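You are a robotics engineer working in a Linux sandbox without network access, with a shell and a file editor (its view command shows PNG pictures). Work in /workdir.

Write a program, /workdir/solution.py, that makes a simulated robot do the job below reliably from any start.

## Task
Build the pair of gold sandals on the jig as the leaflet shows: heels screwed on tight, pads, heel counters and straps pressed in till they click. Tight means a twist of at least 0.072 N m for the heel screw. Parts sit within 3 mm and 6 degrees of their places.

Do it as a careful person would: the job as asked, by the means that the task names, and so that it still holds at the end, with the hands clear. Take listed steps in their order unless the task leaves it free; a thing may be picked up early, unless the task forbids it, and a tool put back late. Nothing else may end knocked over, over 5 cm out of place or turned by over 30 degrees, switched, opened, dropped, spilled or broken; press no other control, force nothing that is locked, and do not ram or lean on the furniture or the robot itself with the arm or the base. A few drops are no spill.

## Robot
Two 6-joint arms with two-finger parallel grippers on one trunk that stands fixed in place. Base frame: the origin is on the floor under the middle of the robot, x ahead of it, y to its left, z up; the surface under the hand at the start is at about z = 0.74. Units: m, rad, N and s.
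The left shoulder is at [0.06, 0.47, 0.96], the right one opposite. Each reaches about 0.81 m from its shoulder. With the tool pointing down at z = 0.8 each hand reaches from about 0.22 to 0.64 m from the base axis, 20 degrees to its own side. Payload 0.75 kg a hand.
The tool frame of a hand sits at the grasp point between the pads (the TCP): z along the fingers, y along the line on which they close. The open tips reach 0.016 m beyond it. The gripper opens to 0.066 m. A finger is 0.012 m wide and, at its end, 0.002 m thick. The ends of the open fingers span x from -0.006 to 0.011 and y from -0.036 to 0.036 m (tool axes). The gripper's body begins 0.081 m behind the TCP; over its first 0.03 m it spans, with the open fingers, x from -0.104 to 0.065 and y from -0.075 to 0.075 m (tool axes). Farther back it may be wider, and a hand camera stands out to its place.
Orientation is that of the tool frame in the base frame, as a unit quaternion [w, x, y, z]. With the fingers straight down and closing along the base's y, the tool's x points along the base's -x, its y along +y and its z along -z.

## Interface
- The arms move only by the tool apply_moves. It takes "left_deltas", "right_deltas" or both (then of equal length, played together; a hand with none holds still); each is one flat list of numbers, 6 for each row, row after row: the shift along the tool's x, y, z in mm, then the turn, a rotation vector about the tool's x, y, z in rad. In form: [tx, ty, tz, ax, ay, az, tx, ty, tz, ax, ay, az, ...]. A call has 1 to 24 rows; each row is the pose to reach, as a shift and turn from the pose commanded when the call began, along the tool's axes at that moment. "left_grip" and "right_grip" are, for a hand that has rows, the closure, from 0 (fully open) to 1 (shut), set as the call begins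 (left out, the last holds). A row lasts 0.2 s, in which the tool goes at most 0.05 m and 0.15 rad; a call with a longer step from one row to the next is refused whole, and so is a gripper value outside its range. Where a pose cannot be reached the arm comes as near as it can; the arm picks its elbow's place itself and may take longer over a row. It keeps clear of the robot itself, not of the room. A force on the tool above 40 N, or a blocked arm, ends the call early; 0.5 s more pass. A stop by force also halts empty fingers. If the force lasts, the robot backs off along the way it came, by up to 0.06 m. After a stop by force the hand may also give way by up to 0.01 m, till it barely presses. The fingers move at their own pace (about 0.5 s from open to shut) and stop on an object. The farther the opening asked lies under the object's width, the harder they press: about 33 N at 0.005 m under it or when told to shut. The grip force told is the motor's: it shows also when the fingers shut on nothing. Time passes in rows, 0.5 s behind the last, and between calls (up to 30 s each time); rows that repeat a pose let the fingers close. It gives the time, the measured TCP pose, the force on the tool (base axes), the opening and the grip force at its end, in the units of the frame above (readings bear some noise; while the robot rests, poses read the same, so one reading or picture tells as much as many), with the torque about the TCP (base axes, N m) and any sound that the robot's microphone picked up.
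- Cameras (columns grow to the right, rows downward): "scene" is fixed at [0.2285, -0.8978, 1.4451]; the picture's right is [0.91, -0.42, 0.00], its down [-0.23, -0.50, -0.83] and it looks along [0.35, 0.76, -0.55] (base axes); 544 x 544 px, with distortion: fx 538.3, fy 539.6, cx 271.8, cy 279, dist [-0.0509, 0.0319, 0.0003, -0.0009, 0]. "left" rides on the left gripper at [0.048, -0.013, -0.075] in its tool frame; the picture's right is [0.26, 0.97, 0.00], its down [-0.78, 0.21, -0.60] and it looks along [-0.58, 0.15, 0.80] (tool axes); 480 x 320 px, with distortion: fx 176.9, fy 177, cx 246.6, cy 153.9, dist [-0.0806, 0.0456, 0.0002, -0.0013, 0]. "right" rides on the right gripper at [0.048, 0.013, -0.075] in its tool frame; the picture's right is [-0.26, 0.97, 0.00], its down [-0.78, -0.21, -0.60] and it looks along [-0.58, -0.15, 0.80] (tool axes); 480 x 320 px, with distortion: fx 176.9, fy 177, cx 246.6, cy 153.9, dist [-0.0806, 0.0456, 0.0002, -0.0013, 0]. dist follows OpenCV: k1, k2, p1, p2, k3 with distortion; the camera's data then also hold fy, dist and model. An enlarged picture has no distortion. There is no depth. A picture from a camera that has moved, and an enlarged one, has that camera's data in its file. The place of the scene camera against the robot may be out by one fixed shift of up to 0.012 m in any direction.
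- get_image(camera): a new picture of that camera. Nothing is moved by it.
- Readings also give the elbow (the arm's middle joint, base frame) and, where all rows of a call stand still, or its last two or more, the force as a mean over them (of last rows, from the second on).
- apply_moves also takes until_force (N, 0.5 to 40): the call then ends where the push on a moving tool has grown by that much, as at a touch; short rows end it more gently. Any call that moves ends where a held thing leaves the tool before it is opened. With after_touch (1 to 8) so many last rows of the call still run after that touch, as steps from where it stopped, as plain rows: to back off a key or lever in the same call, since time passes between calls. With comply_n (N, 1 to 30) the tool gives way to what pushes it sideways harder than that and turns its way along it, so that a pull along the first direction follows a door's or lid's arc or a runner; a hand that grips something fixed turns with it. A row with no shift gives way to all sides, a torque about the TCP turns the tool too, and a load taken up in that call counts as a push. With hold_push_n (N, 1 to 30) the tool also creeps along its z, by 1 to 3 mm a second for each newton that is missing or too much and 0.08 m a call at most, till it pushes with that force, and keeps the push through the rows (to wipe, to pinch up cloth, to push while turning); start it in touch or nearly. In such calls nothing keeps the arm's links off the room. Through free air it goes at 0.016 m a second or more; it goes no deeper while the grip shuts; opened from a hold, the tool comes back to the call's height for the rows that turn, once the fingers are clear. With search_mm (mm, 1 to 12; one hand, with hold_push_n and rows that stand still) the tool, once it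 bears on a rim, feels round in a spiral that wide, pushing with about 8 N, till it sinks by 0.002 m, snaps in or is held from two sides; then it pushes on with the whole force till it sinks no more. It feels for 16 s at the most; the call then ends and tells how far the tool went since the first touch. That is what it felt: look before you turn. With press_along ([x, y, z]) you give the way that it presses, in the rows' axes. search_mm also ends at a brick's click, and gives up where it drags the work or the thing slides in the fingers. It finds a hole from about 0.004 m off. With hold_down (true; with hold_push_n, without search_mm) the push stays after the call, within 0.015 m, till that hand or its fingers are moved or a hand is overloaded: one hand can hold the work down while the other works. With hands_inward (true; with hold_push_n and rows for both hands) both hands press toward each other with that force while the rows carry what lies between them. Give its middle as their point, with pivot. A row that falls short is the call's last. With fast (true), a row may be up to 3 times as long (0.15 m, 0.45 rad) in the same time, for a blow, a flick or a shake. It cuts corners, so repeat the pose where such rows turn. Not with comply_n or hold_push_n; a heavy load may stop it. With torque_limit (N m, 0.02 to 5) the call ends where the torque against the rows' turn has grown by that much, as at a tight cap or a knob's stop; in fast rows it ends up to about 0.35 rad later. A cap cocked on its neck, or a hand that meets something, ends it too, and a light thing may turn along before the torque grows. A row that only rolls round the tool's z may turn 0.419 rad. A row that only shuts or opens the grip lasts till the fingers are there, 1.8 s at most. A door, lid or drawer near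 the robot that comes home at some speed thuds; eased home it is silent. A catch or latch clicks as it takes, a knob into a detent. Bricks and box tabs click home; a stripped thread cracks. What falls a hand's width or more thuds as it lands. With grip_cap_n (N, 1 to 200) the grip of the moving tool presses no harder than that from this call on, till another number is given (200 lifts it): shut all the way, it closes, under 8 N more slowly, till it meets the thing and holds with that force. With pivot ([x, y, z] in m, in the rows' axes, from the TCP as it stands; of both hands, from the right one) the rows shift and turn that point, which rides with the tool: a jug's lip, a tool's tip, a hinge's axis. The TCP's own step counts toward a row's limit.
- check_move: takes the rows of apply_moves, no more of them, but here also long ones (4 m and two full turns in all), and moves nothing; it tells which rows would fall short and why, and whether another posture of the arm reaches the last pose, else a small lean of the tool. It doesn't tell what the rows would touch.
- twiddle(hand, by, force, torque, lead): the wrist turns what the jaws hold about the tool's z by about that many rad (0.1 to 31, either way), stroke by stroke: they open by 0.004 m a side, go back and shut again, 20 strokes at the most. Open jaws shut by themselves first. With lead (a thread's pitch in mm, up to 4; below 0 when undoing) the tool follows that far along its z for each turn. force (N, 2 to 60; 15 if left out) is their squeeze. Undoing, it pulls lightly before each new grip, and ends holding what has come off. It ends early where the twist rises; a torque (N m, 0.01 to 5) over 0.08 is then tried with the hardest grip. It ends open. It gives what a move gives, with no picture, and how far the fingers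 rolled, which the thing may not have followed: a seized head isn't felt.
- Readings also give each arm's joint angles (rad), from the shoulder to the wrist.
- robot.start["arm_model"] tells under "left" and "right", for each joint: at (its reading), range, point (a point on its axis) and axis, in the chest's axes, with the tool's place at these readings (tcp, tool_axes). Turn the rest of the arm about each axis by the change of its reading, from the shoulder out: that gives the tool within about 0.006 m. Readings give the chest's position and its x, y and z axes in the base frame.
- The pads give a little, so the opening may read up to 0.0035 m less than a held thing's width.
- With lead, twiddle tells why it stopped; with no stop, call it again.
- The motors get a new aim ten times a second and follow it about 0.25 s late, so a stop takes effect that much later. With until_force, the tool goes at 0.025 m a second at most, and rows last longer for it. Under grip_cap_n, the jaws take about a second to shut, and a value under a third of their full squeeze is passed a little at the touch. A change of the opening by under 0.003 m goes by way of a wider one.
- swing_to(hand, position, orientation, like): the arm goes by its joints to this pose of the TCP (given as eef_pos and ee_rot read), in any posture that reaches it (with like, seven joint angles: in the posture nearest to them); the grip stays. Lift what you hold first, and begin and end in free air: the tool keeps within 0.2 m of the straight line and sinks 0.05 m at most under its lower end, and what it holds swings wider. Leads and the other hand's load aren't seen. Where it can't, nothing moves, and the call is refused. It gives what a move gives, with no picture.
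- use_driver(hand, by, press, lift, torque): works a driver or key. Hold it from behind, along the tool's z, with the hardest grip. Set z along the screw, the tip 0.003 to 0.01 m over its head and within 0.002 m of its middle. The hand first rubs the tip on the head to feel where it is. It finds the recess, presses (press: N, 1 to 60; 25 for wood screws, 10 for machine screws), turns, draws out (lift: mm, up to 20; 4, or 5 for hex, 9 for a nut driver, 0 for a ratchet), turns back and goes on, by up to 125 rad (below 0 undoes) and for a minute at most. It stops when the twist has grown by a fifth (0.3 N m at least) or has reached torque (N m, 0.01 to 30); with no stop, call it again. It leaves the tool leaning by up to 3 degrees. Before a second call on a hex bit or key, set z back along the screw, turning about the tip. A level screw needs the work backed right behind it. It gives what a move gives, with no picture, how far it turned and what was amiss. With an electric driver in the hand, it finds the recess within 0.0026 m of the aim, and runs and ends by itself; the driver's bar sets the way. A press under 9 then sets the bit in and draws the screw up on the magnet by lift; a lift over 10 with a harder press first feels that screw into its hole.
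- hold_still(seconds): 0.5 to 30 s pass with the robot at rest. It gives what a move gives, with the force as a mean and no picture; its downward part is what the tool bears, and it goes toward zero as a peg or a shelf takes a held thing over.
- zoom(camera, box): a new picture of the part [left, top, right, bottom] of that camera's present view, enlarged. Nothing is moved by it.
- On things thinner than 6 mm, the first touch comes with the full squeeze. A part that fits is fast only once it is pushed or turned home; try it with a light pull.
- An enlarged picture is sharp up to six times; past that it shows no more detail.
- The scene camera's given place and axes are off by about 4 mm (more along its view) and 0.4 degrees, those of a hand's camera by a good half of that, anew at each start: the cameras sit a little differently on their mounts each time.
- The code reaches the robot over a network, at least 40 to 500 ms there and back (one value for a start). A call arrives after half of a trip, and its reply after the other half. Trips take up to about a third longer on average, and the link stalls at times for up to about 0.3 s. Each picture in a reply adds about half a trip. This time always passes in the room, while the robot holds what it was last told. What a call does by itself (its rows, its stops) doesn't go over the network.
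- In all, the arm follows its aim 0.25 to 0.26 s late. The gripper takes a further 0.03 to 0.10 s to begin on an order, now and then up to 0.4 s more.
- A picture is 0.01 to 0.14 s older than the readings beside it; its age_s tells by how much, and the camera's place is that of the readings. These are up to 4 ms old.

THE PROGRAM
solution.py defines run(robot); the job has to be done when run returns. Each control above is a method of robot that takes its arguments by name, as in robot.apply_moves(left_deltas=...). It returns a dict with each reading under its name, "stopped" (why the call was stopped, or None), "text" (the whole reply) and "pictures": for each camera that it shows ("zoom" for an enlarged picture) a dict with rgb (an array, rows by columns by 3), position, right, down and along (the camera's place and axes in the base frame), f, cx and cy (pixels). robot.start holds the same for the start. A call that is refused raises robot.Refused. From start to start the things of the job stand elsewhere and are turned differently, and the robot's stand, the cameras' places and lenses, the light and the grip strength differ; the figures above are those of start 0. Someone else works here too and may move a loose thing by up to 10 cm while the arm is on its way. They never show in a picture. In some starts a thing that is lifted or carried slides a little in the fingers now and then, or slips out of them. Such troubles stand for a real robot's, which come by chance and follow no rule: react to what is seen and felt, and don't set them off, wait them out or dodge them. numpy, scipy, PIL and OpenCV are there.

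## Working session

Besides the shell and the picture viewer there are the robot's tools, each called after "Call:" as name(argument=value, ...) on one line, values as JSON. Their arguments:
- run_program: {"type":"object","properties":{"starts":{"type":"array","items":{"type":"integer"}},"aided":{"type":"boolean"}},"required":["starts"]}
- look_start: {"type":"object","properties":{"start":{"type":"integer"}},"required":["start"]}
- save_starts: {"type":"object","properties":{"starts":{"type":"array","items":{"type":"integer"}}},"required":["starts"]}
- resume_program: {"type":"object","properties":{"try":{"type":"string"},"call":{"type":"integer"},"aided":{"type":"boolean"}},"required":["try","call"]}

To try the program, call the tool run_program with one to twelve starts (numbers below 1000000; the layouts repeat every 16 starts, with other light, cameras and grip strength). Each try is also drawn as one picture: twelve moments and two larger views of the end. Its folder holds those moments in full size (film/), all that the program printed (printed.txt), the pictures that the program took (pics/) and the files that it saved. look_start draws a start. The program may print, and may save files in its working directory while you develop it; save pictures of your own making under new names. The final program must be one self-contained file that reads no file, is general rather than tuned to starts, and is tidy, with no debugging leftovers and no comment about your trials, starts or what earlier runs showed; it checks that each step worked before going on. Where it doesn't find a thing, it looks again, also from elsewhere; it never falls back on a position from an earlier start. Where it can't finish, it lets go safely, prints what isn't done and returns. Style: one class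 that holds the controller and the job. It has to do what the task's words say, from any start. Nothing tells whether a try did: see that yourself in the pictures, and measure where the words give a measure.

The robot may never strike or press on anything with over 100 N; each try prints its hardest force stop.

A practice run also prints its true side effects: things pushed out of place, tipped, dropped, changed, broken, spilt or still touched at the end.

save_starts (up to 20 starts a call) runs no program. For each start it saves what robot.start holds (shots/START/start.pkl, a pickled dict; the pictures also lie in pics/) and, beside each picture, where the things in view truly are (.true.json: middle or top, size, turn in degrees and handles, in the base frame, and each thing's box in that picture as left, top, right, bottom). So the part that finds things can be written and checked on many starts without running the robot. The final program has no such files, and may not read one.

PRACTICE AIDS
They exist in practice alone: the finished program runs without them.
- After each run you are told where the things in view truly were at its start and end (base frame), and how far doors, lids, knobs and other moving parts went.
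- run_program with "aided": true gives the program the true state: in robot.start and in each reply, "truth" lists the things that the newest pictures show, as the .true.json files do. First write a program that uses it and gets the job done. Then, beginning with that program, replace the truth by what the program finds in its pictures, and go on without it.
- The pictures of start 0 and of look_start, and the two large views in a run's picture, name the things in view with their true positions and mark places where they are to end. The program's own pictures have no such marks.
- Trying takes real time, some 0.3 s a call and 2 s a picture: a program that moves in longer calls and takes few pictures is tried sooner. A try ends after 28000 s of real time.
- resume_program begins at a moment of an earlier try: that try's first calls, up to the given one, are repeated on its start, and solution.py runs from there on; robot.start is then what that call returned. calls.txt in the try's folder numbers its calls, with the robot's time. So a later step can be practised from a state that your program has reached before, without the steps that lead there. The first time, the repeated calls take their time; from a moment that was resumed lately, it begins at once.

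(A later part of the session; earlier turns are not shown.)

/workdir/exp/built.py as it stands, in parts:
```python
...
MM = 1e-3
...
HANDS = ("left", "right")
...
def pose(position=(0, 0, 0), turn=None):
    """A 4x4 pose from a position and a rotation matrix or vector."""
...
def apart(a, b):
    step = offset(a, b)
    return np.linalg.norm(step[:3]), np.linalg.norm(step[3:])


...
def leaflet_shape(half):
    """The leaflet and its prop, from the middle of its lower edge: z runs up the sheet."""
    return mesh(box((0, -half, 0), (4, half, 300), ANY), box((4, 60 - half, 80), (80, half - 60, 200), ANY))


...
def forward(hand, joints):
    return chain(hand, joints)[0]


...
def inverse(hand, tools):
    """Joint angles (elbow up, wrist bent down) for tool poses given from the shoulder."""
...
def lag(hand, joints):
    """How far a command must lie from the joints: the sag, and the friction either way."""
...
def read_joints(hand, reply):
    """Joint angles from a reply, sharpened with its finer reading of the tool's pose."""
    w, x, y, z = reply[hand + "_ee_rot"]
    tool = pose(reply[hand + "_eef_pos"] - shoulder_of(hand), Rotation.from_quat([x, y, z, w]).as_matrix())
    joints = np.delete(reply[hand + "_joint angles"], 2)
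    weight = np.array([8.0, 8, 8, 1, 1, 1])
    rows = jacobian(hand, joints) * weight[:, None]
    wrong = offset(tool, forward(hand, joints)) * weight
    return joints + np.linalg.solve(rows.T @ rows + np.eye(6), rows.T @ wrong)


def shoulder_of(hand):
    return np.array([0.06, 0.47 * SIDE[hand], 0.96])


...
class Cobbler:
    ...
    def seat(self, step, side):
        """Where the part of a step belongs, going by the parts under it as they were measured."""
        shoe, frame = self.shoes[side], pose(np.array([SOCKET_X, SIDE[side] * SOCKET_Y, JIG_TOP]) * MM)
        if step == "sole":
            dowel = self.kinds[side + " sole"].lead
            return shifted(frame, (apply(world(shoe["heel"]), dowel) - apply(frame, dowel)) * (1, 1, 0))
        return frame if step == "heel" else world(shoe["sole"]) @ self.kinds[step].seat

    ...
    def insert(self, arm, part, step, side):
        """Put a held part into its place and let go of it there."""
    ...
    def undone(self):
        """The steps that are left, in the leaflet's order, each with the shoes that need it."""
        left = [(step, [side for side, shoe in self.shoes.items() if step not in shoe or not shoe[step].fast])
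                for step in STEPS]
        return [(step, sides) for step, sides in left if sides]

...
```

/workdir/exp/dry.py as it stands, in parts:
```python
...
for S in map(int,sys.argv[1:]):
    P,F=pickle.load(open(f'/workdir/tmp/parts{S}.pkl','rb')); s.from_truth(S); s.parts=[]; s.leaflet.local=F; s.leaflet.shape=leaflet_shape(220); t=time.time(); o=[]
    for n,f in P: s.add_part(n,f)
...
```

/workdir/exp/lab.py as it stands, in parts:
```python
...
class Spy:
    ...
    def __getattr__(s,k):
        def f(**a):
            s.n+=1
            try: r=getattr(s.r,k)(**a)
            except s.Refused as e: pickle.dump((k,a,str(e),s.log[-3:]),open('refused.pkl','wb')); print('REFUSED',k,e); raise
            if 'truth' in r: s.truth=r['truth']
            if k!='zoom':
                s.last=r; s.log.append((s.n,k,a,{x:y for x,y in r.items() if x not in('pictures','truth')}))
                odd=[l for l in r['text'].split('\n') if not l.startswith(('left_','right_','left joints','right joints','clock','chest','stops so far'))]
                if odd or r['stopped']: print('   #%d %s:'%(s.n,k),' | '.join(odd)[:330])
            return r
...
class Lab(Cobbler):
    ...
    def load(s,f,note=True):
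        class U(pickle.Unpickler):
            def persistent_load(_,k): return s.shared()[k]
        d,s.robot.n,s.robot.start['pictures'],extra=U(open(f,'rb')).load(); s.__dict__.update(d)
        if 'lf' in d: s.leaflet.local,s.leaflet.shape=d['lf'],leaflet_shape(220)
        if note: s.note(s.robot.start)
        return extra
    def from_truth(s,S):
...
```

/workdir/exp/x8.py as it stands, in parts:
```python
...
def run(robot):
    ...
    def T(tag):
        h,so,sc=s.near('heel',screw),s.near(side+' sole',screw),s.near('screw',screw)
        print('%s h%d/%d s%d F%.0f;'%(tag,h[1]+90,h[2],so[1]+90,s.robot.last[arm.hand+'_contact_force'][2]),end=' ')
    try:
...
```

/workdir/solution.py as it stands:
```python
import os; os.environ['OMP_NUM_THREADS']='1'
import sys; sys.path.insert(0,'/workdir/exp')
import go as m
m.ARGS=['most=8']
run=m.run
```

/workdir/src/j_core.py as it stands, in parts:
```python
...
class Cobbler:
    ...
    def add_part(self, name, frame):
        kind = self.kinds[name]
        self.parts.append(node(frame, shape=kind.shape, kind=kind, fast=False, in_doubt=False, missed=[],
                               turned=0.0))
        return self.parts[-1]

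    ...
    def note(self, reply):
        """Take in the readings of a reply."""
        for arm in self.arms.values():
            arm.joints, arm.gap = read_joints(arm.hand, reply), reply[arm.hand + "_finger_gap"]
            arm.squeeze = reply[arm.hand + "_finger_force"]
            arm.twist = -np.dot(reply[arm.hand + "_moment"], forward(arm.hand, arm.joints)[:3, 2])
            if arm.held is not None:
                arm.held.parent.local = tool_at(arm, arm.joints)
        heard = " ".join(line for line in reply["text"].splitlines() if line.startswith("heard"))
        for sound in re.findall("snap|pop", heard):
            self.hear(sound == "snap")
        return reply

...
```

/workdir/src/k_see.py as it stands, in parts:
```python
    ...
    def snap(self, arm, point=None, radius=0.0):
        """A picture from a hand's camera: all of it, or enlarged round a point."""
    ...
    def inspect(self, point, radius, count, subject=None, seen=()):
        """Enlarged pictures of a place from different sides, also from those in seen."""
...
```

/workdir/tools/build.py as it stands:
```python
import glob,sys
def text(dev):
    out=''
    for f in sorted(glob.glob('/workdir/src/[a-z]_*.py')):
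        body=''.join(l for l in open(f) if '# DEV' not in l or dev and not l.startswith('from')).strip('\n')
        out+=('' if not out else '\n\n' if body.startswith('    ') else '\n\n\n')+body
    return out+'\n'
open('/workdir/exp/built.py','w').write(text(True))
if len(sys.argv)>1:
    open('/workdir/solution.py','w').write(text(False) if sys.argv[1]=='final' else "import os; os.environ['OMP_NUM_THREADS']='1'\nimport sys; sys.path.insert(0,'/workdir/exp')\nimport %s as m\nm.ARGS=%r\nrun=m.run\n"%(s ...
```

```bash
cd /workdir && cat > exp/mock.py <<'E'
# offline run of the whole job with an ideal robot and no vision: finds exceptions, missing routes and plans. args: starts (with tmp/partsS.pkl)
from lab import *
import traceback
class Bot:
    class Refused(Exception): pass
    def __init__(s,S):
        s.start=pickle.load(open('/workdir/shots/0/start.pkl','rb')); s.q={h:read_joints(h,s.start) for h in HANDS}
        s.cmd={h:forward(h,s.q[h]+lag(h,s.q[h])[0]) for h in HANDS}; s.gap={h:.066 for h in HANDS}; s.w={h:0 for h in HANDS}; s.t=0; s.sound=''
    def reply(s):
        r=dict(stopped=None,text=s.sound,clock=s.t); s.sound=''
        for h in HANDS:
            a=inverse(h,s.cmd[h]); sag,fr=lag(h,a); s.q[h]=np.clip(s.q[h],a-sag-fr,a-sag+fr); T=forward(h,s.q[h]); x,y,z,w=Rotation.from_matrix(T[:3,:3]).as_quat()
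            r.update({h+'_eef_pos':T[:3,3]+shoulder_of(h),h+'_ee_rot':[w,x,y,z],h+'_joint angles':np.insert(s.q[h],2,0),h+'_finger_gap':max(s.gap[h],s.w[h]),h+'_finger_force':0,h+'_moment':[0,0,0],h+'_contact_force':[0,0,0]})
        return r
    def apply_moves(s,**k):
        for h in HANDS:
            if h+'_deltas' in k:
                d=np.reshape(k[h+'_deltas'],(-1,6)); assert 0<len(d)<=24 and np.isfinite(d).all(); c=s.cmd[h]; p=np.eye(4)
                for r in d:
                    n=pose(r[:3]*MM,r[3:]); a,b=apart(n,p); assert a<=.05 and (b<=.15 or b<=.419 and abs(r[3:5]).max()<1e-6),(a,b); p=n
                    s.cmd[h]=c@n; a=inverse(h,s.cmd[h]); sag,fr=lag(h,a); s.q[h]=np.clip(s.q[h],a-sag-fr,a-sag+fr)
                s.t+=.2*len(d)+.8
            if h+'_grip' in k: s.gap[h]=.066*(1-k[h+'_grip'])
        return s.reply()
    def swing_to(s,hand,position,orientation,like):
        w,x,y,z=orientation; s.cmd[hand]=pose(position-shoulder_of(hand),Rotation.from_quat([x,y,z,w]).as_matrix()); return s.reply()
    def zoom(s,**k): return dict(pictures=dict(zoom=s.start['pictures']['left']))
class M(Lab):
    def find_board(s): pass
    def survey(s,arm): return s.snap(arm)
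    def measure(s,views,part,*a,**k):
        if part.kind.name=='screw' and part.turned>37: part.local[2,3]=s.seat('screw','left')[2,3]
        return 1.0
    def comb(s,*a):
        for n,f in s.P:
            if 'sole' not in n and n!='pad': s.inspect(f[:3,3],.04,3); s.add_part(n,f)
    def pinch_part(s,a,p,g): s.robot.r.w[a.hand]=g.width[0]; super().pinch_part(a,p,g)
    def take_head(s,a,*k): s.robot.r.w[a.hand]=.0085; return super().take_head(a,*k)
    def back_off(s,a,*k): s.robot.r.w[a.hand]=0; super().back_off(a,*k)
    def push(s,a,F,pt):
        if F==5: s.robot.r.sound='heard: snap'
        super().push(a,F*.1,pt)
    def find_head(s,arms,side): super().find_head(arms,side); return s.shoes[side]['screw'].turned
    def find_again(s,part): part.in_doubt=False
    def plan(s,part,goal):
        c,run=super().plan(part,goal)
        if c>7: print('  plan',part.kind.name,'%.1f'%c,'>'.join('%s%.0f'%(a.hand[0],g.width[0]*1e3) for a,g,f in run),file=out)
        return c,run
    def mishap(s):
        print(' MISHAP',s.undone()[0],sys.exc_info()[1],[f.name for f in traceback.extract_tb(sys.exc_info()[2])][1:],file=out); s.bad+=1
        if s.bad>2: raise KeyError
built.unturned=lambda a,b:a>38.5
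built.find_leaflet=lambda *a:None
out=sys.stdout; sys.stdout=open(os.devnull,'w')
for S in map(int,sys.argv[1:]):
    s=M(Bot(S)); s.bad=0; s.P,F=pickle.load(open(f'/workdir/tmp/parts{S}.pkl','rb')); keep=s.parts; s.from_truth(S); s.parts=keep; s.leaflet.local=F; s.leaflet.shape=leaflet_shape(220); t=time.time()
    try: s.run()
    except KeyError: pass
    except Exception: traceback.print_exc(file=out)
    print(S%16,'left',s.undone()[:1],'calls',s.robot.n,'t %.0f cpu %.0f'%(s.robot.r.t,time.time()-t),file=out,flush=True)
E
ls tmp/parts*; python tools/build.py; cd exp; timeout 500 python mock.py 16
```

```text
tmp/parts16.pkl
tmp/parts17.pkl
tmp/parts18.pkl
tmp/parts19.pkl
tmp/parts20.pkl
tmp/parts21.pkl
tmp/parts22.pkl
tmp/parts24.pkl
tmp/parts25.pkl
tmp/parts26.pkl
tmp/parts27.pkl
Traceback (most recent call last):
  File "/workdir/exp/mock.py", line 57, in <module>
    try: s.run()
         ~~~~~^^
  File "/workdir/exp/built.py", line 2418, in run
    self.build()
    ~~~~~~~~~~^^
  File "/workdir/exp/built.py", line 2408, in build
    self.advance()
    ~~~~~~~~~~~~^^
  File "/workdir/exp/built.py", line 2391, in advance
    self.tighten(begun[0])
    ~~~~~~~~~~~~^^^^^^^^^^
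  File "/workdir/exp/built.py", line 2336, in tighten
    by = self.stroke(arm, axes, side)
  File "/workdir/exp/built.py", line 2313, in stroke
    print("      %.1f %.3f %.1f" % (screw.turned, arm.twist, arm.gap / MM), self.near("screw", screw), self.near("heel", screw)[1:])  # DEV
                                                                            ^^^^^^^^^
AttributeError: 'M' object has no attribute 'near'. Did you mean: 'hear'?
0 left [('screw', ['left', 'right'])] calls 417 t 542 cpu 16
```

```bash
cd /workdir/exp && sed -i 's/    def find_board(s): pass/    def find_board(s): pass\n    def near(s,*a): return (0,0,0)/' mock.py && timeout 550 python mock.py 16 17 18 19 20 21
```

```text
  plan bow 7.2 l5>r12
  plan bow 11.1 r13>l11>r11
  plan bow 8.8 r13>l11
  plan bow 8.8 r13>l11
0 left [] calls 1439 t 1949 cpu 66
  plan heel 7.8 l43>r37>l43
1 left [] calls 1330 t 1754 cpu 78
  plan heel 7.5 l47>r37>l47
 MISHAP ('heel', ['left', 'right']) the heel does not sit right ['advance', 'insert', 'check']
2 left [] calls 1448 t 1982 cpu 87
  plan heel 7.6 l47>r37>l47
3 left [] calls 1416 t 1924 cpu 76
  plan counter 11.0 l54>r4>l54>r4
  plan counter 11.0 l54>r4>l54>r4
  plan counter 10.4 l54>r4>l54>r4
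4 left [] calls 1643 t 2226 cpu 143
```

```bash
cd /workdir && python tools/build.py go most=8 && cd exp && (nohup nice -n 19 python mock.py 21 22 24 25 26 27 > ../tmp/mock1.txt 2>&1 &)
```

```text
(no output)
```

Call:
run_program(starts=[28,30,31,32,33,34,35,37,39,40,41,43], aided=true)

```text
start 28: the program ran to its end; ended at 2384 s after 1567 calls; force stops 0; side effects: none; picture: runs/058_start28/film.png
truly, at the start (base frame, m): block heel middle [0.408, 0.523, 0.765], turned -102.0 degrees; left sandal sole middle [0.505, 0.22, 0.775], turned -90.0 degrees; block heel middle [0.491, 0.504, 0.76], turned -157.0 degrees; right sandal sole middle [0.505, -0.14, 0.775], turned -90.0 degrees; heel pad middle [0.365, 0.325, 0.761], turned -90.0 degrees; heel counter middle [0.385, 0.389, 0.77], turned 150.0 degrees; wide strap middle [0.554, 0.32, 0.773], turned -88.0 degrees; bow strap middle [0.695, 0.362, 0.76], turned 166.0 degrees; heel screw middle [0.551, 0.535, 0.743], turned -16.0 degrees; heel pad middle [0.365, -0.245, 0.761], turned -90.0 degrees; heel counter middle [0.503, -0.256, 0.77], turned 105.0 degrees; wide strap middle [0.671, -0.329, 0.755], turned -20.0 degrees; bow strap middle [0.647, -0.232, 0.756], turned -23.0 degrees; sandal kit board middle [0.49, 0.04, 0.767], turned -90.0 degrees; sandal jig middle [0.505, 0.04, 0.756], turned -90.0 degrees
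truly, at the end (base frame, m): block heel middle [0.412, 0.095, 0.782], turned -92.0 degrees; left sandal sole middle [0.505, 0.095, 0.783], turned -90.0 degrees; block heel middle [0.412, -0.015, 0.782], turned -88.0 degrees; right sandal sole middle [0.505, -0.015, 0.783], turned -91.0 degrees; heel pad middle [0.414, 0.094, 0.814], turned -106.0 degrees; heel counter middle [0.406, 0.095, 0.828], turned -90.0 degrees; wide strap middle [0.538, 0.095, 0.783], turned -90.0 degrees; bow strap middle [0.582, -0.016, 0.779], turned 89.0 degrees; heel pad middle [0.414, -0.014, 0.814], turned -74.0 degrees; heel counter middle [0.406, -0.014, 0.828], turned -91.0 degrees; wide strap middle [0.538, -0.016, 0.783], turned 89.0 degrees; bow strap middle [0.582, 0.095, 0.779], turned -90.0 degrees
left [] #747 the screw is not seen where it should be cpu 125 real 3379

start 30: the program ran to its end; ended at 1968 s after 1497 calls; force stops 0; side effects: none; picture: runs/058_start30/film.png
truly, at the start (base frame, m): block heel middle [0.474, 0.218, 0.774], turned 41.0 degrees; left sandal sole middle [0.405, 0.12, 0.775], turned -90.0 degrees; block heel middle [0.524, 0.403, 0.765], turned -49.0 degrees; right sandal sole middle [0.405, -0.24, 0.775], turned -90.0 degrees; heel pad middle [0.265, 0.225, 0.761], turned -90.0 degrees; heel counter middle [0.412, 0.402, 0.76], turned 93.0 degrees; wide strap middle [0.211, 0.157, 0.754], turned 55.0 degrees; bow strap middle [0.295, 0.305, 0.769], turned -78.0 degrees; heel pad middle [0.265, -0.345, 0.761], turned -90.0 degrees; heel counter middle [0.243, -0.249, 0.77], turned 116.0 degrees; wide strap middle [0.435, -0.357, 0.773], turned -6.0 degrees; bow strap middle [0.589, -0.399, 0.747], turned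 173.0 degrees; sandal jig middle [0.405, -0.06, 0.756], turned -90.0 degrees; sandal kit board middle [0.39, -0.06, 0.767], turned -90.0 degrees; sandal leaflet middle [0.703, -0.076, 0.873], turned -87.0 degrees; cross screwdriver middle [0.39, -0.438, 0.764], turned 0.0 degrees
truly, at the end (base frame, m): block heel middle [0.312, -0.115, 0.782], turned -88.0 degrees; left sandal sole middle [0.405, -0.005, 0.783], turned -90.0 degrees; block heel middle [0.312, -0.005, 0.782], turned -90.0 degrees; right sandal sole middle [0.405, -0.115, 0.783], turned -90.0 degrees; heel pad middle [0.314, -0.005, 0.814], turned -89.0 degrees; heel counter middle [0.306, -0.005, 0.828], turned -90.0 degrees; wide strap middle [0.438, -0.005, 0.783], turned -90.0 degrees; bow strap middle [0.482, -0.004, 0.779], turned 90.0 degrees; heel pad middle [0.314, -0.115, 0.814], turned -60.0 degrees; heel counter middle [0.306, -0.115, 0.828], turned -90.0 degrees; wide strap middle [0.438, -0.116, 0.783], turned 90.0 degrees; bow strap middle [0.482, -0.116, 0.779], turned 90.0 degrees; cross screwdriver middle [0.39, -0.438, 0.764], turned 0.0 degrees
left []  cpu 159 real 2915

start 31: the program ran to its end; ended at 4070 s after 2515 calls; force stops 0; side effects: none; picture: runs/058_start31/film.png
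truly, at the start (base frame, m): block heel middle [0.466, 0.318, 0.774], turned -45.0 degrees; left sandal sole middle [0.555, 0.12, 0.775], turned -90.0 degrees; block heel middle [0.511, 0.434, 0.765], turned -163.0 degrees; right sandal sole middle [0.555, -0.24, 0.775], turned -90.0 degrees; heel pad middle [0.415, 0.225, 0.761], turned -90.0 degrees; heel counter middle [0.615, 0.3, 0.77], turned 103.0 degrees; wide strap middle [0.676, 0.41, 0.764], turned 161.0 degrees; bow strap middle [0.621, 0.191, 0.769], turned 5.0 degrees; heel pad middle [0.415, -0.345, 0.761], turned -90.0 degrees; heel counter middle [0.49, -0.345, 0.775], turned -90.0 degrees; wide strap middle [0.542, -0.33, 0.757], turned 82.0 degrees; bow strap middle [0.647, -0.374, 0.77], turned 1.0 degrees; sandal kit board middle [0.54, -0.06, 0.767], turned -90.0 degrees; sandal jig middle [0.555, -0.06, 0.756], turned -90.0 degrees; cross screwdriver middle [0.54, -0.438, 0.764], turned 0.0 degrees
truly, at the end (base frame, m): block heel middle [0.463, -0.115, 0.782], turned -87.0 degrees; left sandal sole middle [0.55, -0.028, 0.788], turned -105.0 degrees; right sandal sole middle [0.556, -0.115, 0.783], turned -91.0 degrees; heel pad middle [0.415, 0.225, 0.761], turned -90.0 degrees; heel counter middle [0.615, 0.3, 0.77], turned 103.0 degrees; wide strap middle [0.676, 0.41, 0.764], turned 161.0 degrees; bow strap middle [0.621, 0.191, 0.769], turned 5.0 degrees; heel pad middle [0.415, -0.345, 0.761], turned -90.0 degrees; heel counter middle [0.49, -0.345, 0.775], turned -90.0 degrees; wide strap middle [0.542, -0.33, 0.757], turned 82.0 degrees; bow strap middle [0.647, -0.374, 0.77], turned 1.0 degrees; red heater lead middle [0.69, 0.52, 0.743]; red heater plug middle [0.794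, 0.496, 0.747], turned -90.0 degrees; white probe lead middle [0.69, 0.62, 0.743]; red heater plug middle [0.794, 0.544, 0.747], turned -90.0 degrees; white probe plug middle [0.796, 0.596, 0.747], turned -90.0 degrees
left [('screw', ['right'])] #954 the screw is not seen where it should be|#1283 a part is missing: screw|#1485 a part is missing: screw|#1690 a part is missing: screw|#1897 a part is missing: screw|#2104 a part is missing: screw|#2310 a part is missing: screw|#2515 a part is missing: screw cpu 289 real 5255

start 32: the program ran to its end; ended at 1380 s after 851 calls; force stops 5, the hardest at 52 N; side effects: sd screw0 is still touched; sd sole right is still touched; picture: runs/058_start32/film.png
truly, at the start (base frame, m): block heel middle [0.626, 0.349, 0.774], turned 47.0 degrees; left sandal sole middle [0.505, 0.12, 0.775], turned -90.0 degrees; block heel middle [0.478, 0.409, 0.765], turned 120.0 degrees; right sandal sole middle [0.505, -0.24, 0.775], turned -90.0 degrees; heel pad middle [0.365, 0.225, 0.761], turned -90.0 degrees; heel counter middle [0.384, 0.288, 0.77], turned 166.0 degrees; wide strap middle [0.571, 0.42, 0.764], turned 160.0 degrees; bow strap middle [0.667, 0.193, 0.753], turned -148.0 degrees; heel pad middle [0.365, -0.345, 0.761], turned -90.0 degrees; heel counter middle [0.326, -0.271, 0.769], turned 138.0 degrees; wide strap middle [0.589, -0.323, 0.773], turned -94.0 degrees; bow strap middle [0.74, -0.474, 0.747], turned 43.0 degrees; sandal kit board middle [0.49, -0.06, 0.767], turned -90.0 degrees; sandal jig middle [0.505, -0.06, 0.756], turned -90.0 degrees; red heater lead middle [0.64, 0.52, 0.743]
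truly, at the end (base frame, m): block heel middle [0.531, -0.393, 0.782], turned -139.0 degrees; left sandal sole middle [0.505, -0.005, 0.783], turned -91.0 degrees; block heel middle [0.412, -0.005, 0.782], turned -88.0 degrees; right sandal sole middle [0.592, -0.464, 0.779], turned -140.0 degrees; heel screw middle [0.535, -0.396, 0.809], turned -140.0 degrees; heel pad middle [0.365, 0.225, 0.761], turned -90.0 degrees; heel counter middle [0.384, 0.288, 0.77], turned 166.0 degrees; wide strap middle [0.571, 0.42, 0.764], turned 160.0 degrees; bow strap middle [0.667, 0.193, 0.753], turned -148.0 degrees; heel pad middle [0.365, -0.345, 0.761], turned -90.0 degrees; heel counter middle [0.326, -0.271, 0.769], turned 138.0 degrees; wide strap middle [0.563, -0.511, 0.765], turned -70.0 degrees; bow strap middle [0.74, -0.474, 0.747], turned 43.0 degrees; cross screwdriver middle [0.489, -0.445, 0.764], turned -40.0 degrees; sandal kit board middle [0.49, -0.06, 0.767], turned -90.0 degrees; sandal jig middle [0.505, -0.06, 0.756], turned -90.0 degrees
left [('screw', ['right'])] #234 the heel is not where it was|#455 the screw does not sit right|#803 stopped in row 6 (right hand): the force on the tool passed its limit at 52 N (the readings are from after the stop); the commanded pose is now the measured one|#812 the screw is not seen where it should be|#821 stopped in row 9 (right hand): the force on the tool passed its limit at 47 N (the readings are from after the stop); the commanded pose is now the measured one|#831 stopped in row 7 (right hand): the force on the t cpu 77 real 1762

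start 33: the program ran to its end; ended at 3516 s after 2684 calls; force stops 0; side effects: none; picture: runs/058_start33/film.png
truly, at the start (base frame, m): block heel middle [0.718, 0.352, 0.765], turned -102.0 degrees; left sandal sole middle [0.455, 0.17, 0.775], turned -90.0 degrees; block heel middle [0.685, 0.257, 0.765], turned -169.0 degrees; right sandal sole middle [0.455, -0.19, 0.775], turned -90.0 degrees; heel pad middle [0.315, 0.275, 0.761], turned -90.0 degrees; heel counter middle [0.565, 0.297, 0.774], turned -74.0 degrees; wide strap middle [0.323, 0.336, 0.773], turned 129.0 degrees; bow strap middle [0.284, 0.167, 0.756], turned -65.0 degrees; heel screw middle [0.275, 0.043, 0.758], turned -159.0 degrees; heel pad middle [0.315, -0.295, 0.761], turned -90.0 degrees; heel counter middle [0.416, -0.273, 0.774], turned -114.0 degrees; wide strap middle [0.48, -0.295, 0.775], turned -90.0 degrees; bow strap middle [0.536, -0.327, 0.77], turned -168.0 degrees; sandal jig middle [0.455, -0.01, 0.756], turned -90.0 degrees; sandal kit board middle [0.44, -0.01, 0.767], turned -90.0 degrees; cross screwdriver middle [0.44, -0.388, 0.764], turned 0.0 degrees
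truly, at the end (base frame, m): block heel middle [0.361, -0.065, 0.782], turned -90.0 degrees; left sandal sole middle [0.454, 0.044, 0.783], turned -90.0 degrees; block heel middle [0.361, 0.045, 0.782], turned -91.0 degrees; right sandal sole middle [0.453, -0.066, 0.783], turned -91.0 degrees; heel pad middle [0.363, 0.044, 0.814], turned -91.0 degrees; heel counter middle [0.354, 0.044, 0.828], turned -90.0 degrees; wide strap middle [0.487, 0.044, 0.783], turned -90.0 degrees; bow strap middle [0.284, 0.167, 0.756], turned -65.0 degrees; heel screw middle [0.363, -0.065, 0.804], turned 97.0 degrees; heel pad middle [0.362, -0.065, 0.814], turned 102.0 degrees; heel counter middle [0.354, -0.065, 0.828], turned -90.0 degrees; wide strap middle [0.492, -0.052, 0.773], turned -81.0 degrees; bow strap middle [0.535, -0.325, 0.77], turned -168.0 degrees; sandal jig middle [0.454, -0.01, 0.756], turned -90.0 degrees; sandal kit board middle [0.44, -0.01, 0.767], turned -90.0 degrees; sandal leaflet middle [0.749, -0.073, 0.873], turned -94.0 degrees
left [('wide', ['right'])] #1563 stopped in row 17 (right hand): the held thing left the tool; the commanded pose is now the measured one|#1772 a part is missing: wide|#1931 a part is missing: wide|#2078 a part is missing: wide|#2220 a part is missing: wide|#2362 a part is missing: wide|#2514 a part is missing: wide|#2684 a part is missing: wide cpu 262 real 5107

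start 34: the program ran to its end; ended at 3426 s after 2231 calls; force stops 0; side effects: none; picture: runs/058_start34/film.png
truly, at the start (base frame, m): block heel middle [0.519, 0.273, 0.774], turned 74.0 degrees; left sandal sole middle [0.455, 0.12, 0.775], turned -90.0 degrees; block heel middle [0.675, 0.286, 0.765], turned 104.0 degrees; right sandal sole middle [0.455, -0.24, 0.775], turned -90.0 degrees; heel screw middle [0.381, 0.46, 0.749], turned 172.0 degrees; heel pad middle [0.315, 0.225, 0.761], turned -90.0 degrees; heel counter middle [0.443, 0.275, 0.77], turned -120.0 degrees; wide strap middle [0.6, 0.401, 0.764], turned -121.0 degrees; bow strap middle [0.402, 0.372, 0.758], turned 65.0 degrees; heel pad middle [0.315, -0.345, 0.761], turned -90.0 degrees; heel counter middle [0.678, -0.392, 0.76], turned 83.0 degrees; wide strap middle [0.424, -0.34, 0.773], turned 106.0 degrees; bow strap middle [0.56, -0.324, 0.769], turned -15.0 degrees; sandal jig middle [0.455, -0.06, 0.756], turned -90.0 degrees; sandal kit board middle [0.44, -0.06, 0.767], turned -90.0 degrees; cross screwdriver middle [0.44, -0.438, 0.764], turned 0.0 degrees
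truly, at the end (base frame, m): block heel middle [0.362, -0.115, 0.782], turned -89.0 degrees; left sandal sole middle [0.455, -0.006, 0.783], turned -90.0 degrees; block heel middle [0.362, -0.005, 0.782], turned -91.0 degrees; right sandal sole middle [0.456, -0.115, 0.783], turned -90.0 degrees; heel pad middle [0.315, 0.225, 0.761], turned -90.0 degrees; heel counter middle [0.443, 0.275, 0.77], turned -120.0 degrees; wide strap middle [0.6, 0.401, 0.764], turned -121.0 degrees; bow strap middle [0.402, 0.372, 0.757], turned 65.0 degrees; heel pad middle [0.315, -0.345, 0.761], turned -90.0 degrees; heel counter middle [0.678, -0.392, 0.76], turned 83.0 degrees; wide strap middle [0.424, -0.34, 0.773], turned 106.0 degrees; bow strap middle [0.56, -0.324, 0.769], turned -15.0 degrees; sandal leaflet middle [0.74, -0.093, 0.873], turned -85.0 degrees; red heater lead middle [0.59, 0.52, 0.743]; cross screwdriver middle [0.44, -0.438, 0.764], turned 0.0 degrees; red heater plug middle [0.694, 0.496, 0.747], turned -90.0 degrees
left [('screw', ['right'])] #410 the screw is not seen where it should be|#867 no way to bring the screw to its place|#1200 a part is missing: screw|#1407 a part is missing: screw|#1612 a part is missing: screw|#1820 a part is missing: screw|#2030 a part is missing: screw|#2231 a part is missing: screw cpu 337 real 4308

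start 35: the program ran to its end; ended at 3208 s after 1967 calls; force stops 0; side effects: none; picture: runs/058_start35/film.png
truly, at the start (base frame, m): block heel middle [0.638, 0.436, 0.765], turned 118.0 degrees; left sandal sole middle [0.505, 0.12, 0.775], turned -90.0 degrees; block heel middle [0.557, 0.451, 0.765], turned -5.0 degrees; right sandal sole middle [0.505, -0.24, 0.775], turned -90.0 degrees; heel screw middle [0.523, 0.402, 0.749], turned 12.0 degrees; heel pad middle [0.365, 0.225, 0.761], turned -90.0 degrees; heel counter middle [0.393, 0.298, 0.77], turned -127.0 degrees; wide strap middle [0.61, 0.198, 0.773], turned 159.0 degrees; bow strap middle [0.319, 0.159, 0.755], turned 141.0 degrees; heel screw middle [0.571, 0.358, 0.758], turned -36.0 degrees; heel pad middle [0.365, -0.345, 0.761], turned -90.0 degrees; heel counter middle [0.333, -0.254, 0.77], turned -169.0 degrees; wide strap middle [0.702, -0.372, 0.764], turned 139.0 degrees; bow strap middle [0.625, -0.322, 0.769], turned 92.0 degrees; sandal kit board middle [0.49, -0.06, 0.767], turned -90.0 degrees; sandal jig middle [0.505, -0.06, 0.756], turned -90.0 degrees
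truly, at the end (base frame, m): block heel middle [0.413, -0.005, 0.782], turned -89.0 degrees; left sandal sole middle [0.506, -0.005, 0.783], turned -90.0 degrees; block heel middle [0.413, -0.115, 0.782], turned -90.0 degrees; right sandal sole middle [0.506, -0.115, 0.783], turned -90.0 degrees; heel screw middle [0.523, 0.402, 0.749], turned 12.0 degrees; heel pad middle [0.365, 0.225, 0.761], turned -90.0 degrees; heel counter middle [0.393, 0.298, 0.77], turned -127.0 degrees; wide strap middle [0.61, 0.198, 0.773], turned 159.0 degrees; bow strap middle [0.318, 0.158, 0.754], turned 143.0 degrees; heel pad middle [0.365, -0.345, 0.761], turned -90.0 degrees; heel counter middle [0.333, -0.254, 0.77], turned -169.0 degrees; wide strap middle [0.702, -0.372, 0.764], turned 139.0 degrees; bow strap middle [0.625, -0.322, 0.769], turned 92.0 degrees; sandal jig middle [0.505, -0.06, 0.756], turned -90.0 degrees; sandal kit board middle [0.49, -0.06, 0.767], turned -90.0 degrees; cross screwdriver middle [0.49, -0.438, 0.764], turned 0.0 degrees
left [('screw', ['left', 'right'])] #410 the screw is not seen where it should be|#741 a part is missing: screw|#940 a part is missing: screw|#1146 a part is missing: screw|#1348 a part is missing: screw|#1555 a part is missing: screw|#1759 a part is missing: screw|#1967 a part is missing: screw cpu 313 real 3890

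start 37: the program ran to its end; ended at 1823 s after 1303 calls; force stops 0; side effects: none; picture: runs/058_start37/film.png
truly, at the start (base frame, m): block heel middle [0.635, 0.361, 0.765], turned 98.0 degrees; left sandal sole middle [0.555, 0.07, 0.775], turned -90.0 degrees; block heel middle [0.431, 0.237, 0.774], turned -65.0 degrees; right sandal sole middle [0.555, -0.29, 0.775], turned -90.0 degrees; heel screw middle [0.609, 0.296, 0.758], turned -1.0 degrees; heel pad middle [0.415, 0.175, 0.761], turned -90.0 degrees; heel counter middle [0.687, 0.162, 0.77], turned -90.0 degrees; wide strap middle [0.759, 0.269, 0.764], turned -158.0 degrees; bow strap middle [0.448, 0.332, 0.76], turned 29.0 degrees; heel screw middle [0.578, 0.288, 0.758], turned -132.0 degrees; heel pad middle [0.415, -0.395, 0.761], turned -90.0 degrees; heel counter middle [0.768, -0.39, 0.76], turned 62.0 degrees; wide strap middle [0.547, -0.407, 0.773], turned 64.0 degrees; bow strap middle [0.66, -0.395, 0.771], turned -90.0 degrees; sandal kit board middle [0.54, -0.11, 0.767], turned -90.0 degrees; sandal jig middle [0.555, -0.11, 0.756], turned -90.0 degrees
truly, at the end (base frame, m): block heel middle [0.463, -0.165, 0.782], turned -90.0 degrees; left sandal sole middle [0.554, -0.056, 0.783], turned -91.0 degrees; block heel middle [0.462, -0.055, 0.782], turned -88.0 degrees; right sandal sole middle [0.556, -0.164, 0.783], turned -90.0 degrees; heel screw middle [0.463, -0.055, 0.804], turned -118.0 degrees; heel pad middle [0.415, 0.175, 0.761], turned -90.0 degrees; heel counter middle [0.687, 0.162, 0.77], turned -90.0 degrees; wide strap middle [0.759, 0.269, 0.764], turned -158.0 degrees; bow strap middle [0.448, 0.332, 0.76], turned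 29.0 degrees; heel screw middle [0.578, 0.233, 0.752], turned -134.0 degrees; heel pad middle [0.415, -0.395, 0.761], turned -90.0 degrees; heel counter middle [0.768, -0.39, 0.76], turned 62.0 degrees; wide strap middle [0.547, -0.407, 0.773], turned 64.0 degrees; bow strap middle [0.66, -0.395, 0.771], turned -90.0 degrees; sandal kit board middle [0.54, -0.11, 0.767], turned -90.0 degrees; sandal jig middle [0.555, -0.11, 0.756], turned -90.0 degrees
left [('screw', ['right'])] #440 no way to bring the screw to its place|#782 a part is missing: screw|#925 no way to bring the screw to its place|#1238 no way to bring the screw to its place|#1244 no way to bring the screw to its place|#1251 no way to bring the screw to its place|#1296 no way to bring the screw to its place|#1303 no way to bring the screw to its place cpu 182 real 2143

start 39: the program ran to its end; ended at 2476 s after 1680 calls; force stops 0; side effects: none; picture: runs/058_start39/film.png
truly, at the start (base frame, m): block heel middle [0.716, 0.207, 0.765], turned -155.0 degrees; left sandal sole middle [0.455, 0.07, 0.775], turned -90.0 degrees; block heel middle [0.394, 0.42, 0.765], turned 56.0 degrees; right sandal sole middle [0.455, -0.29, 0.775], turned -90.0 degrees; heel screw middle [0.59, 0.277, 0.758], turned 160.0 degrees; heel pad middle [0.315, 0.175, 0.761], turned -90.0 degrees; heel counter middle [0.648, 0.164, 0.761], turned -109.0 degrees; wide strap middle [0.327, 0.292, 0.773], turned -157.0 degrees; bow strap middle [0.346, 0.233, 0.769], turned 157.0 degrees; heel screw middle [0.533, 0.414, 0.749], turned -156.0 degrees; heel pad middle [0.315, -0.395, 0.761], turned -90.0 degrees; heel counter middle [0.293, -0.317, 0.77], turned 88.0 degrees; wide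 strap middle [0.635, -0.441, 0.751], turned -103.0 degrees; bow strap middle [0.488, -0.417, 0.77], turned 57.0 degrees; sandal jig middle [0.455, -0.11, 0.756], turned -90.0 degrees; sandal kit board middle [0.44, -0.11, 0.767], turned -90.0 degrees
truly, at the end (base frame, m): block heel middle [0.363, -0.165, 0.782], turned -89.0 degrees; left sandal sole middle [0.455, -0.056, 0.783], turned -90.0 degrees; block heel middle [0.362, -0.054, 0.782], turned -93.0 degrees; right sandal sole middle [0.455, -0.165, 0.783], turned -90.0 degrees; heel pad middle [0.364, -0.055, 0.814], turned -73.0 degrees; heel counter middle [0.356, -0.055, 0.828], turned -90.0 degrees; wide strap middle [0.488, -0.056, 0.783], turned -90.0 degrees; bow strap middle [0.532, -0.056, 0.779], turned -91.0 degrees; heel pad middle [0.364, -0.165, 0.814], turned -30.0 degrees; heel counter middle [0.356, -0.165, 0.828], turned -90.0 degrees; wide strap middle [0.488, -0.164, 0.783], turned 90.0 degrees; bow strap middle [0.532, -0.164, 0.779], turned 89.0 degrees; cross screwdriver middle [0.44, -0.488, 0.764], turned 0.0 degrees
left [] #471 the screw is not seen where it should be|#1426 stopped in row 2 (left hand): the held thing left the tool; the commanded pose is now the measured one cpu 200 real 3668

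start 40: the program ran to its end; ended at 1684 s after 1124 calls; force stops 0; side effects: none; picture: runs/058_start40/film.png
truly, at the start (base frame, m): block heel middle [0.509, 0.329, 0.774], turned 80.0 degrees; left sandal sole middle [0.505, 0.12, 0.775], turned -90.0 degrees; block heel middle [0.715, 0.194, 0.761], turned 141.0 degrees; right sandal sole middle [0.505, -0.24, 0.775], turned -90.0 degrees; heel screw middle [0.296, 0.099, 0.749], turned -47.0 degrees; heel pad middle [0.365, 0.225, 0.761], turned -90.0 degrees; heel counter middle [0.55, 0.212, 0.774], turned -36.0 degrees; wide strap middle [0.698, 0.353, 0.748], turned -126.0 degrees; bow strap middle [0.412, 0.336, 0.769], turned 49.0 degrees; heel screw middle [0.472, 0.385, 0.749], turned -125.0 degrees; heel pad middle [0.365, -0.345, 0.761], turned -90.0 degrees; heel counter middle [0.334, -0.429, 0.77], turned -113.0 degrees; wide strap middle [0.549, -0.366, 0.774], turned 5.0 degrees; bow strap middle [0.661, -0.451, 0.753], turned -178.0 degrees; sandal kit board middle [0.49, -0.06, 0.767], turned -90.0 degrees; sandal jig middle [0.505, -0.06, 0.756], turned -90.0 degrees
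truly, at the end (base frame, m): block heel middle [0.407, -0.009, 0.788], turned -88.0 degrees; left sandal sole middle [0.5, -0.007, 0.787], turned -89.0 degrees; block heel middle [0.412, -0.115, 0.782], turned -90.0 degrees; right sandal sole middle [0.505, -0.116, 0.783], turned -90.0 degrees; heel screw middle [0.372, 0.1, 0.752], turned 47.0 degrees; heel pad middle [0.365, 0.225, 0.761], turned -90.0 degrees; heel counter middle [0.551, 0.212, 0.774], turned -36.0 degrees; wide strap middle [0.698, 0.353, 0.748], turned -126.0 degrees; bow strap middle [0.412, 0.336, 0.769], turned 49.0 degrees; heel pad middle [0.365, -0.345, 0.761], turned -90.0 degrees; heel counter middle [0.333, -0.429, 0.77], turned -113.0 degrees; wide strap middle [0.55, -0.366, 0.774], turned 5.0 degrees; bow strap middle [0.663, -0.451, 0.753], turned -176.0 degrees; sandal kit board middle [0.49, -0.06, 0.767], turned -90.0 degrees; sandal jig middle [0.505, -0.06, 0.756], turned -90.0 degrees; sandal leaflet middle [0.813, -0.078, 0.873], turned -81.0 degrees
left [('screw', ['left'])] #417 the screw is not seen where it should be|#505 the screw does not go in|#613 the screw does not go in|#717 the screw does not go in|#1102 no way to bring the screw to its place|#1111 no way to bring the screw to its place|#1117 no way to bring the screw to its place|#1124 no way to bring the screw to its place cpu 122 real 2202

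start 41: the program ran to its end; ended at 2562 s after 1744 calls; force stops 0; side effects: none; picture: runs/058_start41/film.png
truly, at the start (base frame, m): block heel middle [0.59, 0.418, 0.76], turned 179.0 degrees; left sandal sole middle [0.455, 0.12, 0.775], turned -90.0 degrees; block heel middle [0.682, 0.217, 0.765], turned 72.0 degrees; right sandal sole middle [0.455, -0.24, 0.775], turned -90.0 degrees; heel screw middle [0.3, 0.156, 0.758], turned 115.0 degrees; heel pad middle [0.315, 0.225, 0.761], turned -90.0 degrees; heel counter middle [0.36, 0.44, 0.76], turned -147.0 degrees; wide strap middle [0.538, 0.21, 0.76], turned -61.0 degrees; bow strap middle [0.531, 0.401, 0.76], turned 86.0 degrees; heel screw middle [0.282, 0.326, 0.758], turned 28.0 degrees; heel pad middle [0.315, -0.345, 0.761], turned -90.0 degrees; heel counter middle [0.583, -0.418, 0.77], turned -94.0 degrees; wide strap middle [0.48, -0.345, 0.775], turned -90.0 degrees; bow strap middle [0.609, -0.365, 0.753], turned 11.0 degrees; sandal jig middle [0.455, -0.06, 0.756], turned -90.0 degrees; sandal kit board middle [0.44, -0.06, 0.767], turned -90.0 degrees
truly, at the end (base frame, m): block heel middle [0.363, -0.115, 0.782], turned -89.0 degrees; left sandal sole middle [0.456, -0.006, 0.783], turned -90.0 degrees; block heel middle [0.363, -0.005, 0.782], turned -93.0 degrees; right sandal sole middle [0.455, -0.115, 0.783], turned -90.0 degrees; heel pad middle [0.365, -0.005, 0.814], turned -104.0 degrees; heel counter middle [0.357, -0.005, 0.828], turned -90.0 degrees; wide strap middle [0.489, -0.006, 0.783], turned -90.0 degrees; bow strap middle [0.533, -0.006, 0.779], turned -90.0 degrees; heel pad middle [0.364, -0.115, 0.814], turned -76.0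 degrees; heel counter middle [0.356, -0.115, 0.828], turned -90.0 degrees; wide strap middle [0.488, -0.115, 0.783], turned -90.0 degrees; bow strap middle [0.532, -0.116, 0.779], turned 90.0 degrees; cross screwdriver middle [0.44, -0.438, 0.764], turned 0.0 degrees
left [] #277 a part is missing: heel cpu 186 real 3488

start 43: the program ran to its end; ended at 2335 s after 1749 calls; force stops 1, the hardest at 40 N; side effects: none; picture: runs/058_start43/film.png
truly, at the start (base frame, m): block heel middle [0.412, 0.444, 0.765], turned -4.0 degrees; left sandal sole middle [0.505, 0.12, 0.775], turned -90.0 degrees; block heel middle [0.718, 0.243, 0.761], turned 45.0 degrees; right sandal sole middle [0.505, -0.24, 0.775], turned -90.0 degrees; heel screw middle [0.409, 0.181, 0.758], turned -120.0 degrees; heel pad middle [0.365, 0.225, 0.761], turned -90.0 degrees; heel counter middle [0.388, 0.314, 0.77], turned -60.0 degrees; wide strap middle [0.651, 0.401, 0.764], turned -80.0 degrees; bow strap middle [0.322, 0.266, 0.755], turned 91.0 degrees; heel screw middle [0.302, 0.113, 0.749], turned -92.0 degrees; heel pad middle [0.365, -0.345, 0.761], turned -90.0 degrees; heel counter middle [0.464, -0.352, 0.775], turned -86.0 degrees; wide strap middle [0.627, -0.338, 0.773], turned -79.0 degrees; bow strap middle [0.694, -0.35, 0.76], turned -54.0 degrees; sandal kit board middle [0.49, -0.06, 0.767], turned -90.0 degrees; sandal jig middle [0.505, -0.06, 0.756], turned -90.0 degrees
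truly, at the end (base frame, m): block heel middle [0.411, -0.005, 0.782], turned -90.0 degrees; left sandal sole middle [0.504, -0.006, 0.783], turned -91.0 degrees; block heel middle [0.418, -0.121, 0.788], turned -108.0 degrees; right sandal sole middle [0.506, -0.149, 0.79], turned -107.0 degrees; heel pad middle [0.413, -0.004, 0.814], turned -108.0 degrees; heel counter middle [0.405, -0.004, 0.828], turned -91.0 degrees; wide strap middle [0.538, -0.158, 0.79], turned -107.0 degrees; bow strap middle [0.321, 0.266, 0.755], turned 90.0 degrees; heel pad middle [0.419, -0.122, 0.82], turned -63.0 degrees; heel counter middle [0.411, -0.119, 0.834], turned -107.0 degrees; wide strap middle [0.537, -0.006, 0.783], turned -91.0 degrees; bow strap middle [0.694, -0.35, 0.76], turned -54.0 degrees; sandal jig middle [0.505, -0.06, 0.756], turned -90.0 degrees; sandal kit board middle [0.49, -0.06, 0.767], turned -90.0 degrees; sandal leaflet middle [0.796, -0.077, 0.873], turned -83.0 degrees; cross screwdriver middle [0.49, -0.438, 0.764], turned 0.0 degrees
left [('wide', ['right'])] #800 the screw is not seen where it should be|#1102 stopped in row 2 (right hand): the force on the tool passed its limit at 40 N (the readings are from after the stop); the commanded pose is now the measured one|#1374 stopped in row 7 (left hand): the held thing left the tool; the commanded pose is now the measured one|#1512 the wide does not sit right|#1589 the wide does not sit right|#1662 the wide has not clicked in|#1691 the wide does not sit right|#1749 the wide does not sit right cpu 154 real 3242
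```

```bash
cd /workdir && cat tools/l.sh; cat tmp/mock1.txt; for r in 35:370:420 34:380:415 40:390:420; do IFS=: read s a b <<< $r; echo == $s; tools/l.sh 058_start$s $a $b 200; done
```

```text
#!/bin/bash
# l.sh run from to : log lines between call numbers
awk -v a=$2 -v b=$3 '{ if (match($0,/^ *#[0-9]+/)) { s=substr($0,RSTART,RLENGTH); gsub(/[ #]/,"",s); n=s+0 } if (n>=a && n<=b) print }' /workdir/runs/$1/log.txt | sed 's/  */ /g; s/ t[0-9]* / /; s/measure_in_hand/inhand/; s/\[ /[/g; s/array//' | cut -c1-${4:-200}
  plan heel 7.3 l47>r37>l47
  plan heel 9.4 l47>r37>l46
  plan heel 9.4 l47>r37>l46
  plan heel 9.4 l47>r37>l46
  plan heel 9.1 l47>r37>l46
  plan counter 15.3 r54>l4>r54>l4>r54
  plan counter 8.0 r54>l4
  plan counter 12.0 l54>r4>l54>r4
  plan counter 15.3 r54>l4>r54>l4>r54
  plan counter 13.9 r54>l4>r54>l4>r54
  plan counter 10.3 l4>r54>l4>r54
  plan counter 7.4 r54>l4>r54
  plan bow 7.4 l11>r12
  plan bow 7.4 l11>r12
5 left [] calls 1517 t 2160 cpu 136
 MISHAP ('heel', ['left']) the heel does not sit right ['advance', 'insert', 'check']
 MISHAP ('heel', ['left']) the heel does not sit right ['advance', 'insert', 'check']
 MISHAP ('heel', ['left']) the heel does not sit right ['advance', 'insert', 'check']
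6 left [('heel', ['left'])] calls 336 t 416 cpu 10
  plan bow 9.4 r13>l11>r11
  plan bow 7.4 r5>l11
  plan bow 7.4 r5>l11
8 left [] calls 1435 t 1962 cpu 99
  plan heel 7.9 l47>r37>l47
 MISHAP ('bow', ['left', 'right']) a part is missing: bow ['advance', 'choose']
 MISHAP ('bow', ['left', 'right']) a part is missing: bow ['advance', 'choose']
 MISHAP ('bow', ['left', 'right']) a part is missing: bow ['advance', 'choose']
9 left [('bow', ['left', 'right'])] calls 4245 t 4762 cpu 791
  plan bow 7.8 r13>l11
  plan bow 7.8 r13>l11
  plan bow 7.8 r13>l11
10 left [] calls 1622 t 2220 cpu 171
11 left [] calls 1409 t 1896 cpu 71
== 35
#371 meas close_in 1 0.92 [-1. 0.3 -0.3 -0.5 -0.6 0.3]
#375 pinch left screw gap 8.1 of 9.0 24.9 [0.4 -0.4 -0.6]
#378 meas inhand 1 0.87 [0. -0.6 -0.4 1.2 -2.3 -1.3]
#382 meas inhand 1 0.86 [-0.1 0.1 -0.1 0.3 0.8 -1.5]
#386 meas gauge 2 0.90 [-0.4 0.9 -0.1 -0.3 -0.3 5.7]
#405 creep 18 (0.6 0.5 13.0|2)(0.5 0.6 12.7|2)(0.5 0.6 12.6|2)(0.5 0.6 12.5|2)(0.7 0.3 12.4|2)(0.7 0.5 11.4|2)(0.9 0.4 10.4|2)(0.6 0.2 9.1|2)(0.7 0.0 7.7|3)
#410 meas gauge 2 0.46 [0. 0. 0. 0. 0. 0.]
Mishap: the screw is not seen where it should be
#410 MISHAP ['advance', 'advance', 'insert', 'check', 'gauge', 'gauge']
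#419 examine [-74. -55. 72.] None
== 34
#380 meas inhand 1 0.90 [-0.9 1. -0. -0.4 0.3 -1.1]
#384 meas gauge 2 0.89 [-0.2 0.6 0.8 -1. -1. -5.3]
#405 creep 20 (-0.3 -0.4 14.1|1)(-0.5 0.1 13.7|2)(-0.5 0.2 13.4|1)(-0.2 -0.9 13.3|3)(0.6 1.0 11.3|1)(0.7 1.1 11.0|1)(0.7 1.0 10.9|1)(0.8 0.8 9.5|1)(0.0 0.3 7.0|2)
#410 meas gauge 2 0.51 [0. 0. 0. 0. 0. 0.]
Mishap: the screw is not seen where it should be
#410 MISHAP ['advance', 'advance', 'insert', 'check', 'gauge', 'gauge']
== 40
#392 meas inhand 1 0.80 [-0. -0.1 -0.2 0.3 -0.3 -0.9]
#396 meas gauge 2 0.85 [0.8 -0.3 -0.6 -0.3 1.8 -0.3]
#412 creep 15 (-0.6 0.9 12.1|0)(-0.7 0.8 12.0|1)(-0.6 0.8 12.0|1)(-0.4 0.5 11.9|2)(-0.4 0.2 11.7|2)(0.4 -0.7 10.8|2)(0.2 -0.7 10.6|2)(0.4 -1.1 10.3|2)(-0.0 -1.3 10.0|2)
#417 meas gauge 2 0.52 [0. 0. 0. 0. 0. 0.]
Mishap: the screw is not seen where it should be
#417 MISHAP ['advance', 'advance', 'insert', 'check', 'gauge', 'gauge']
```

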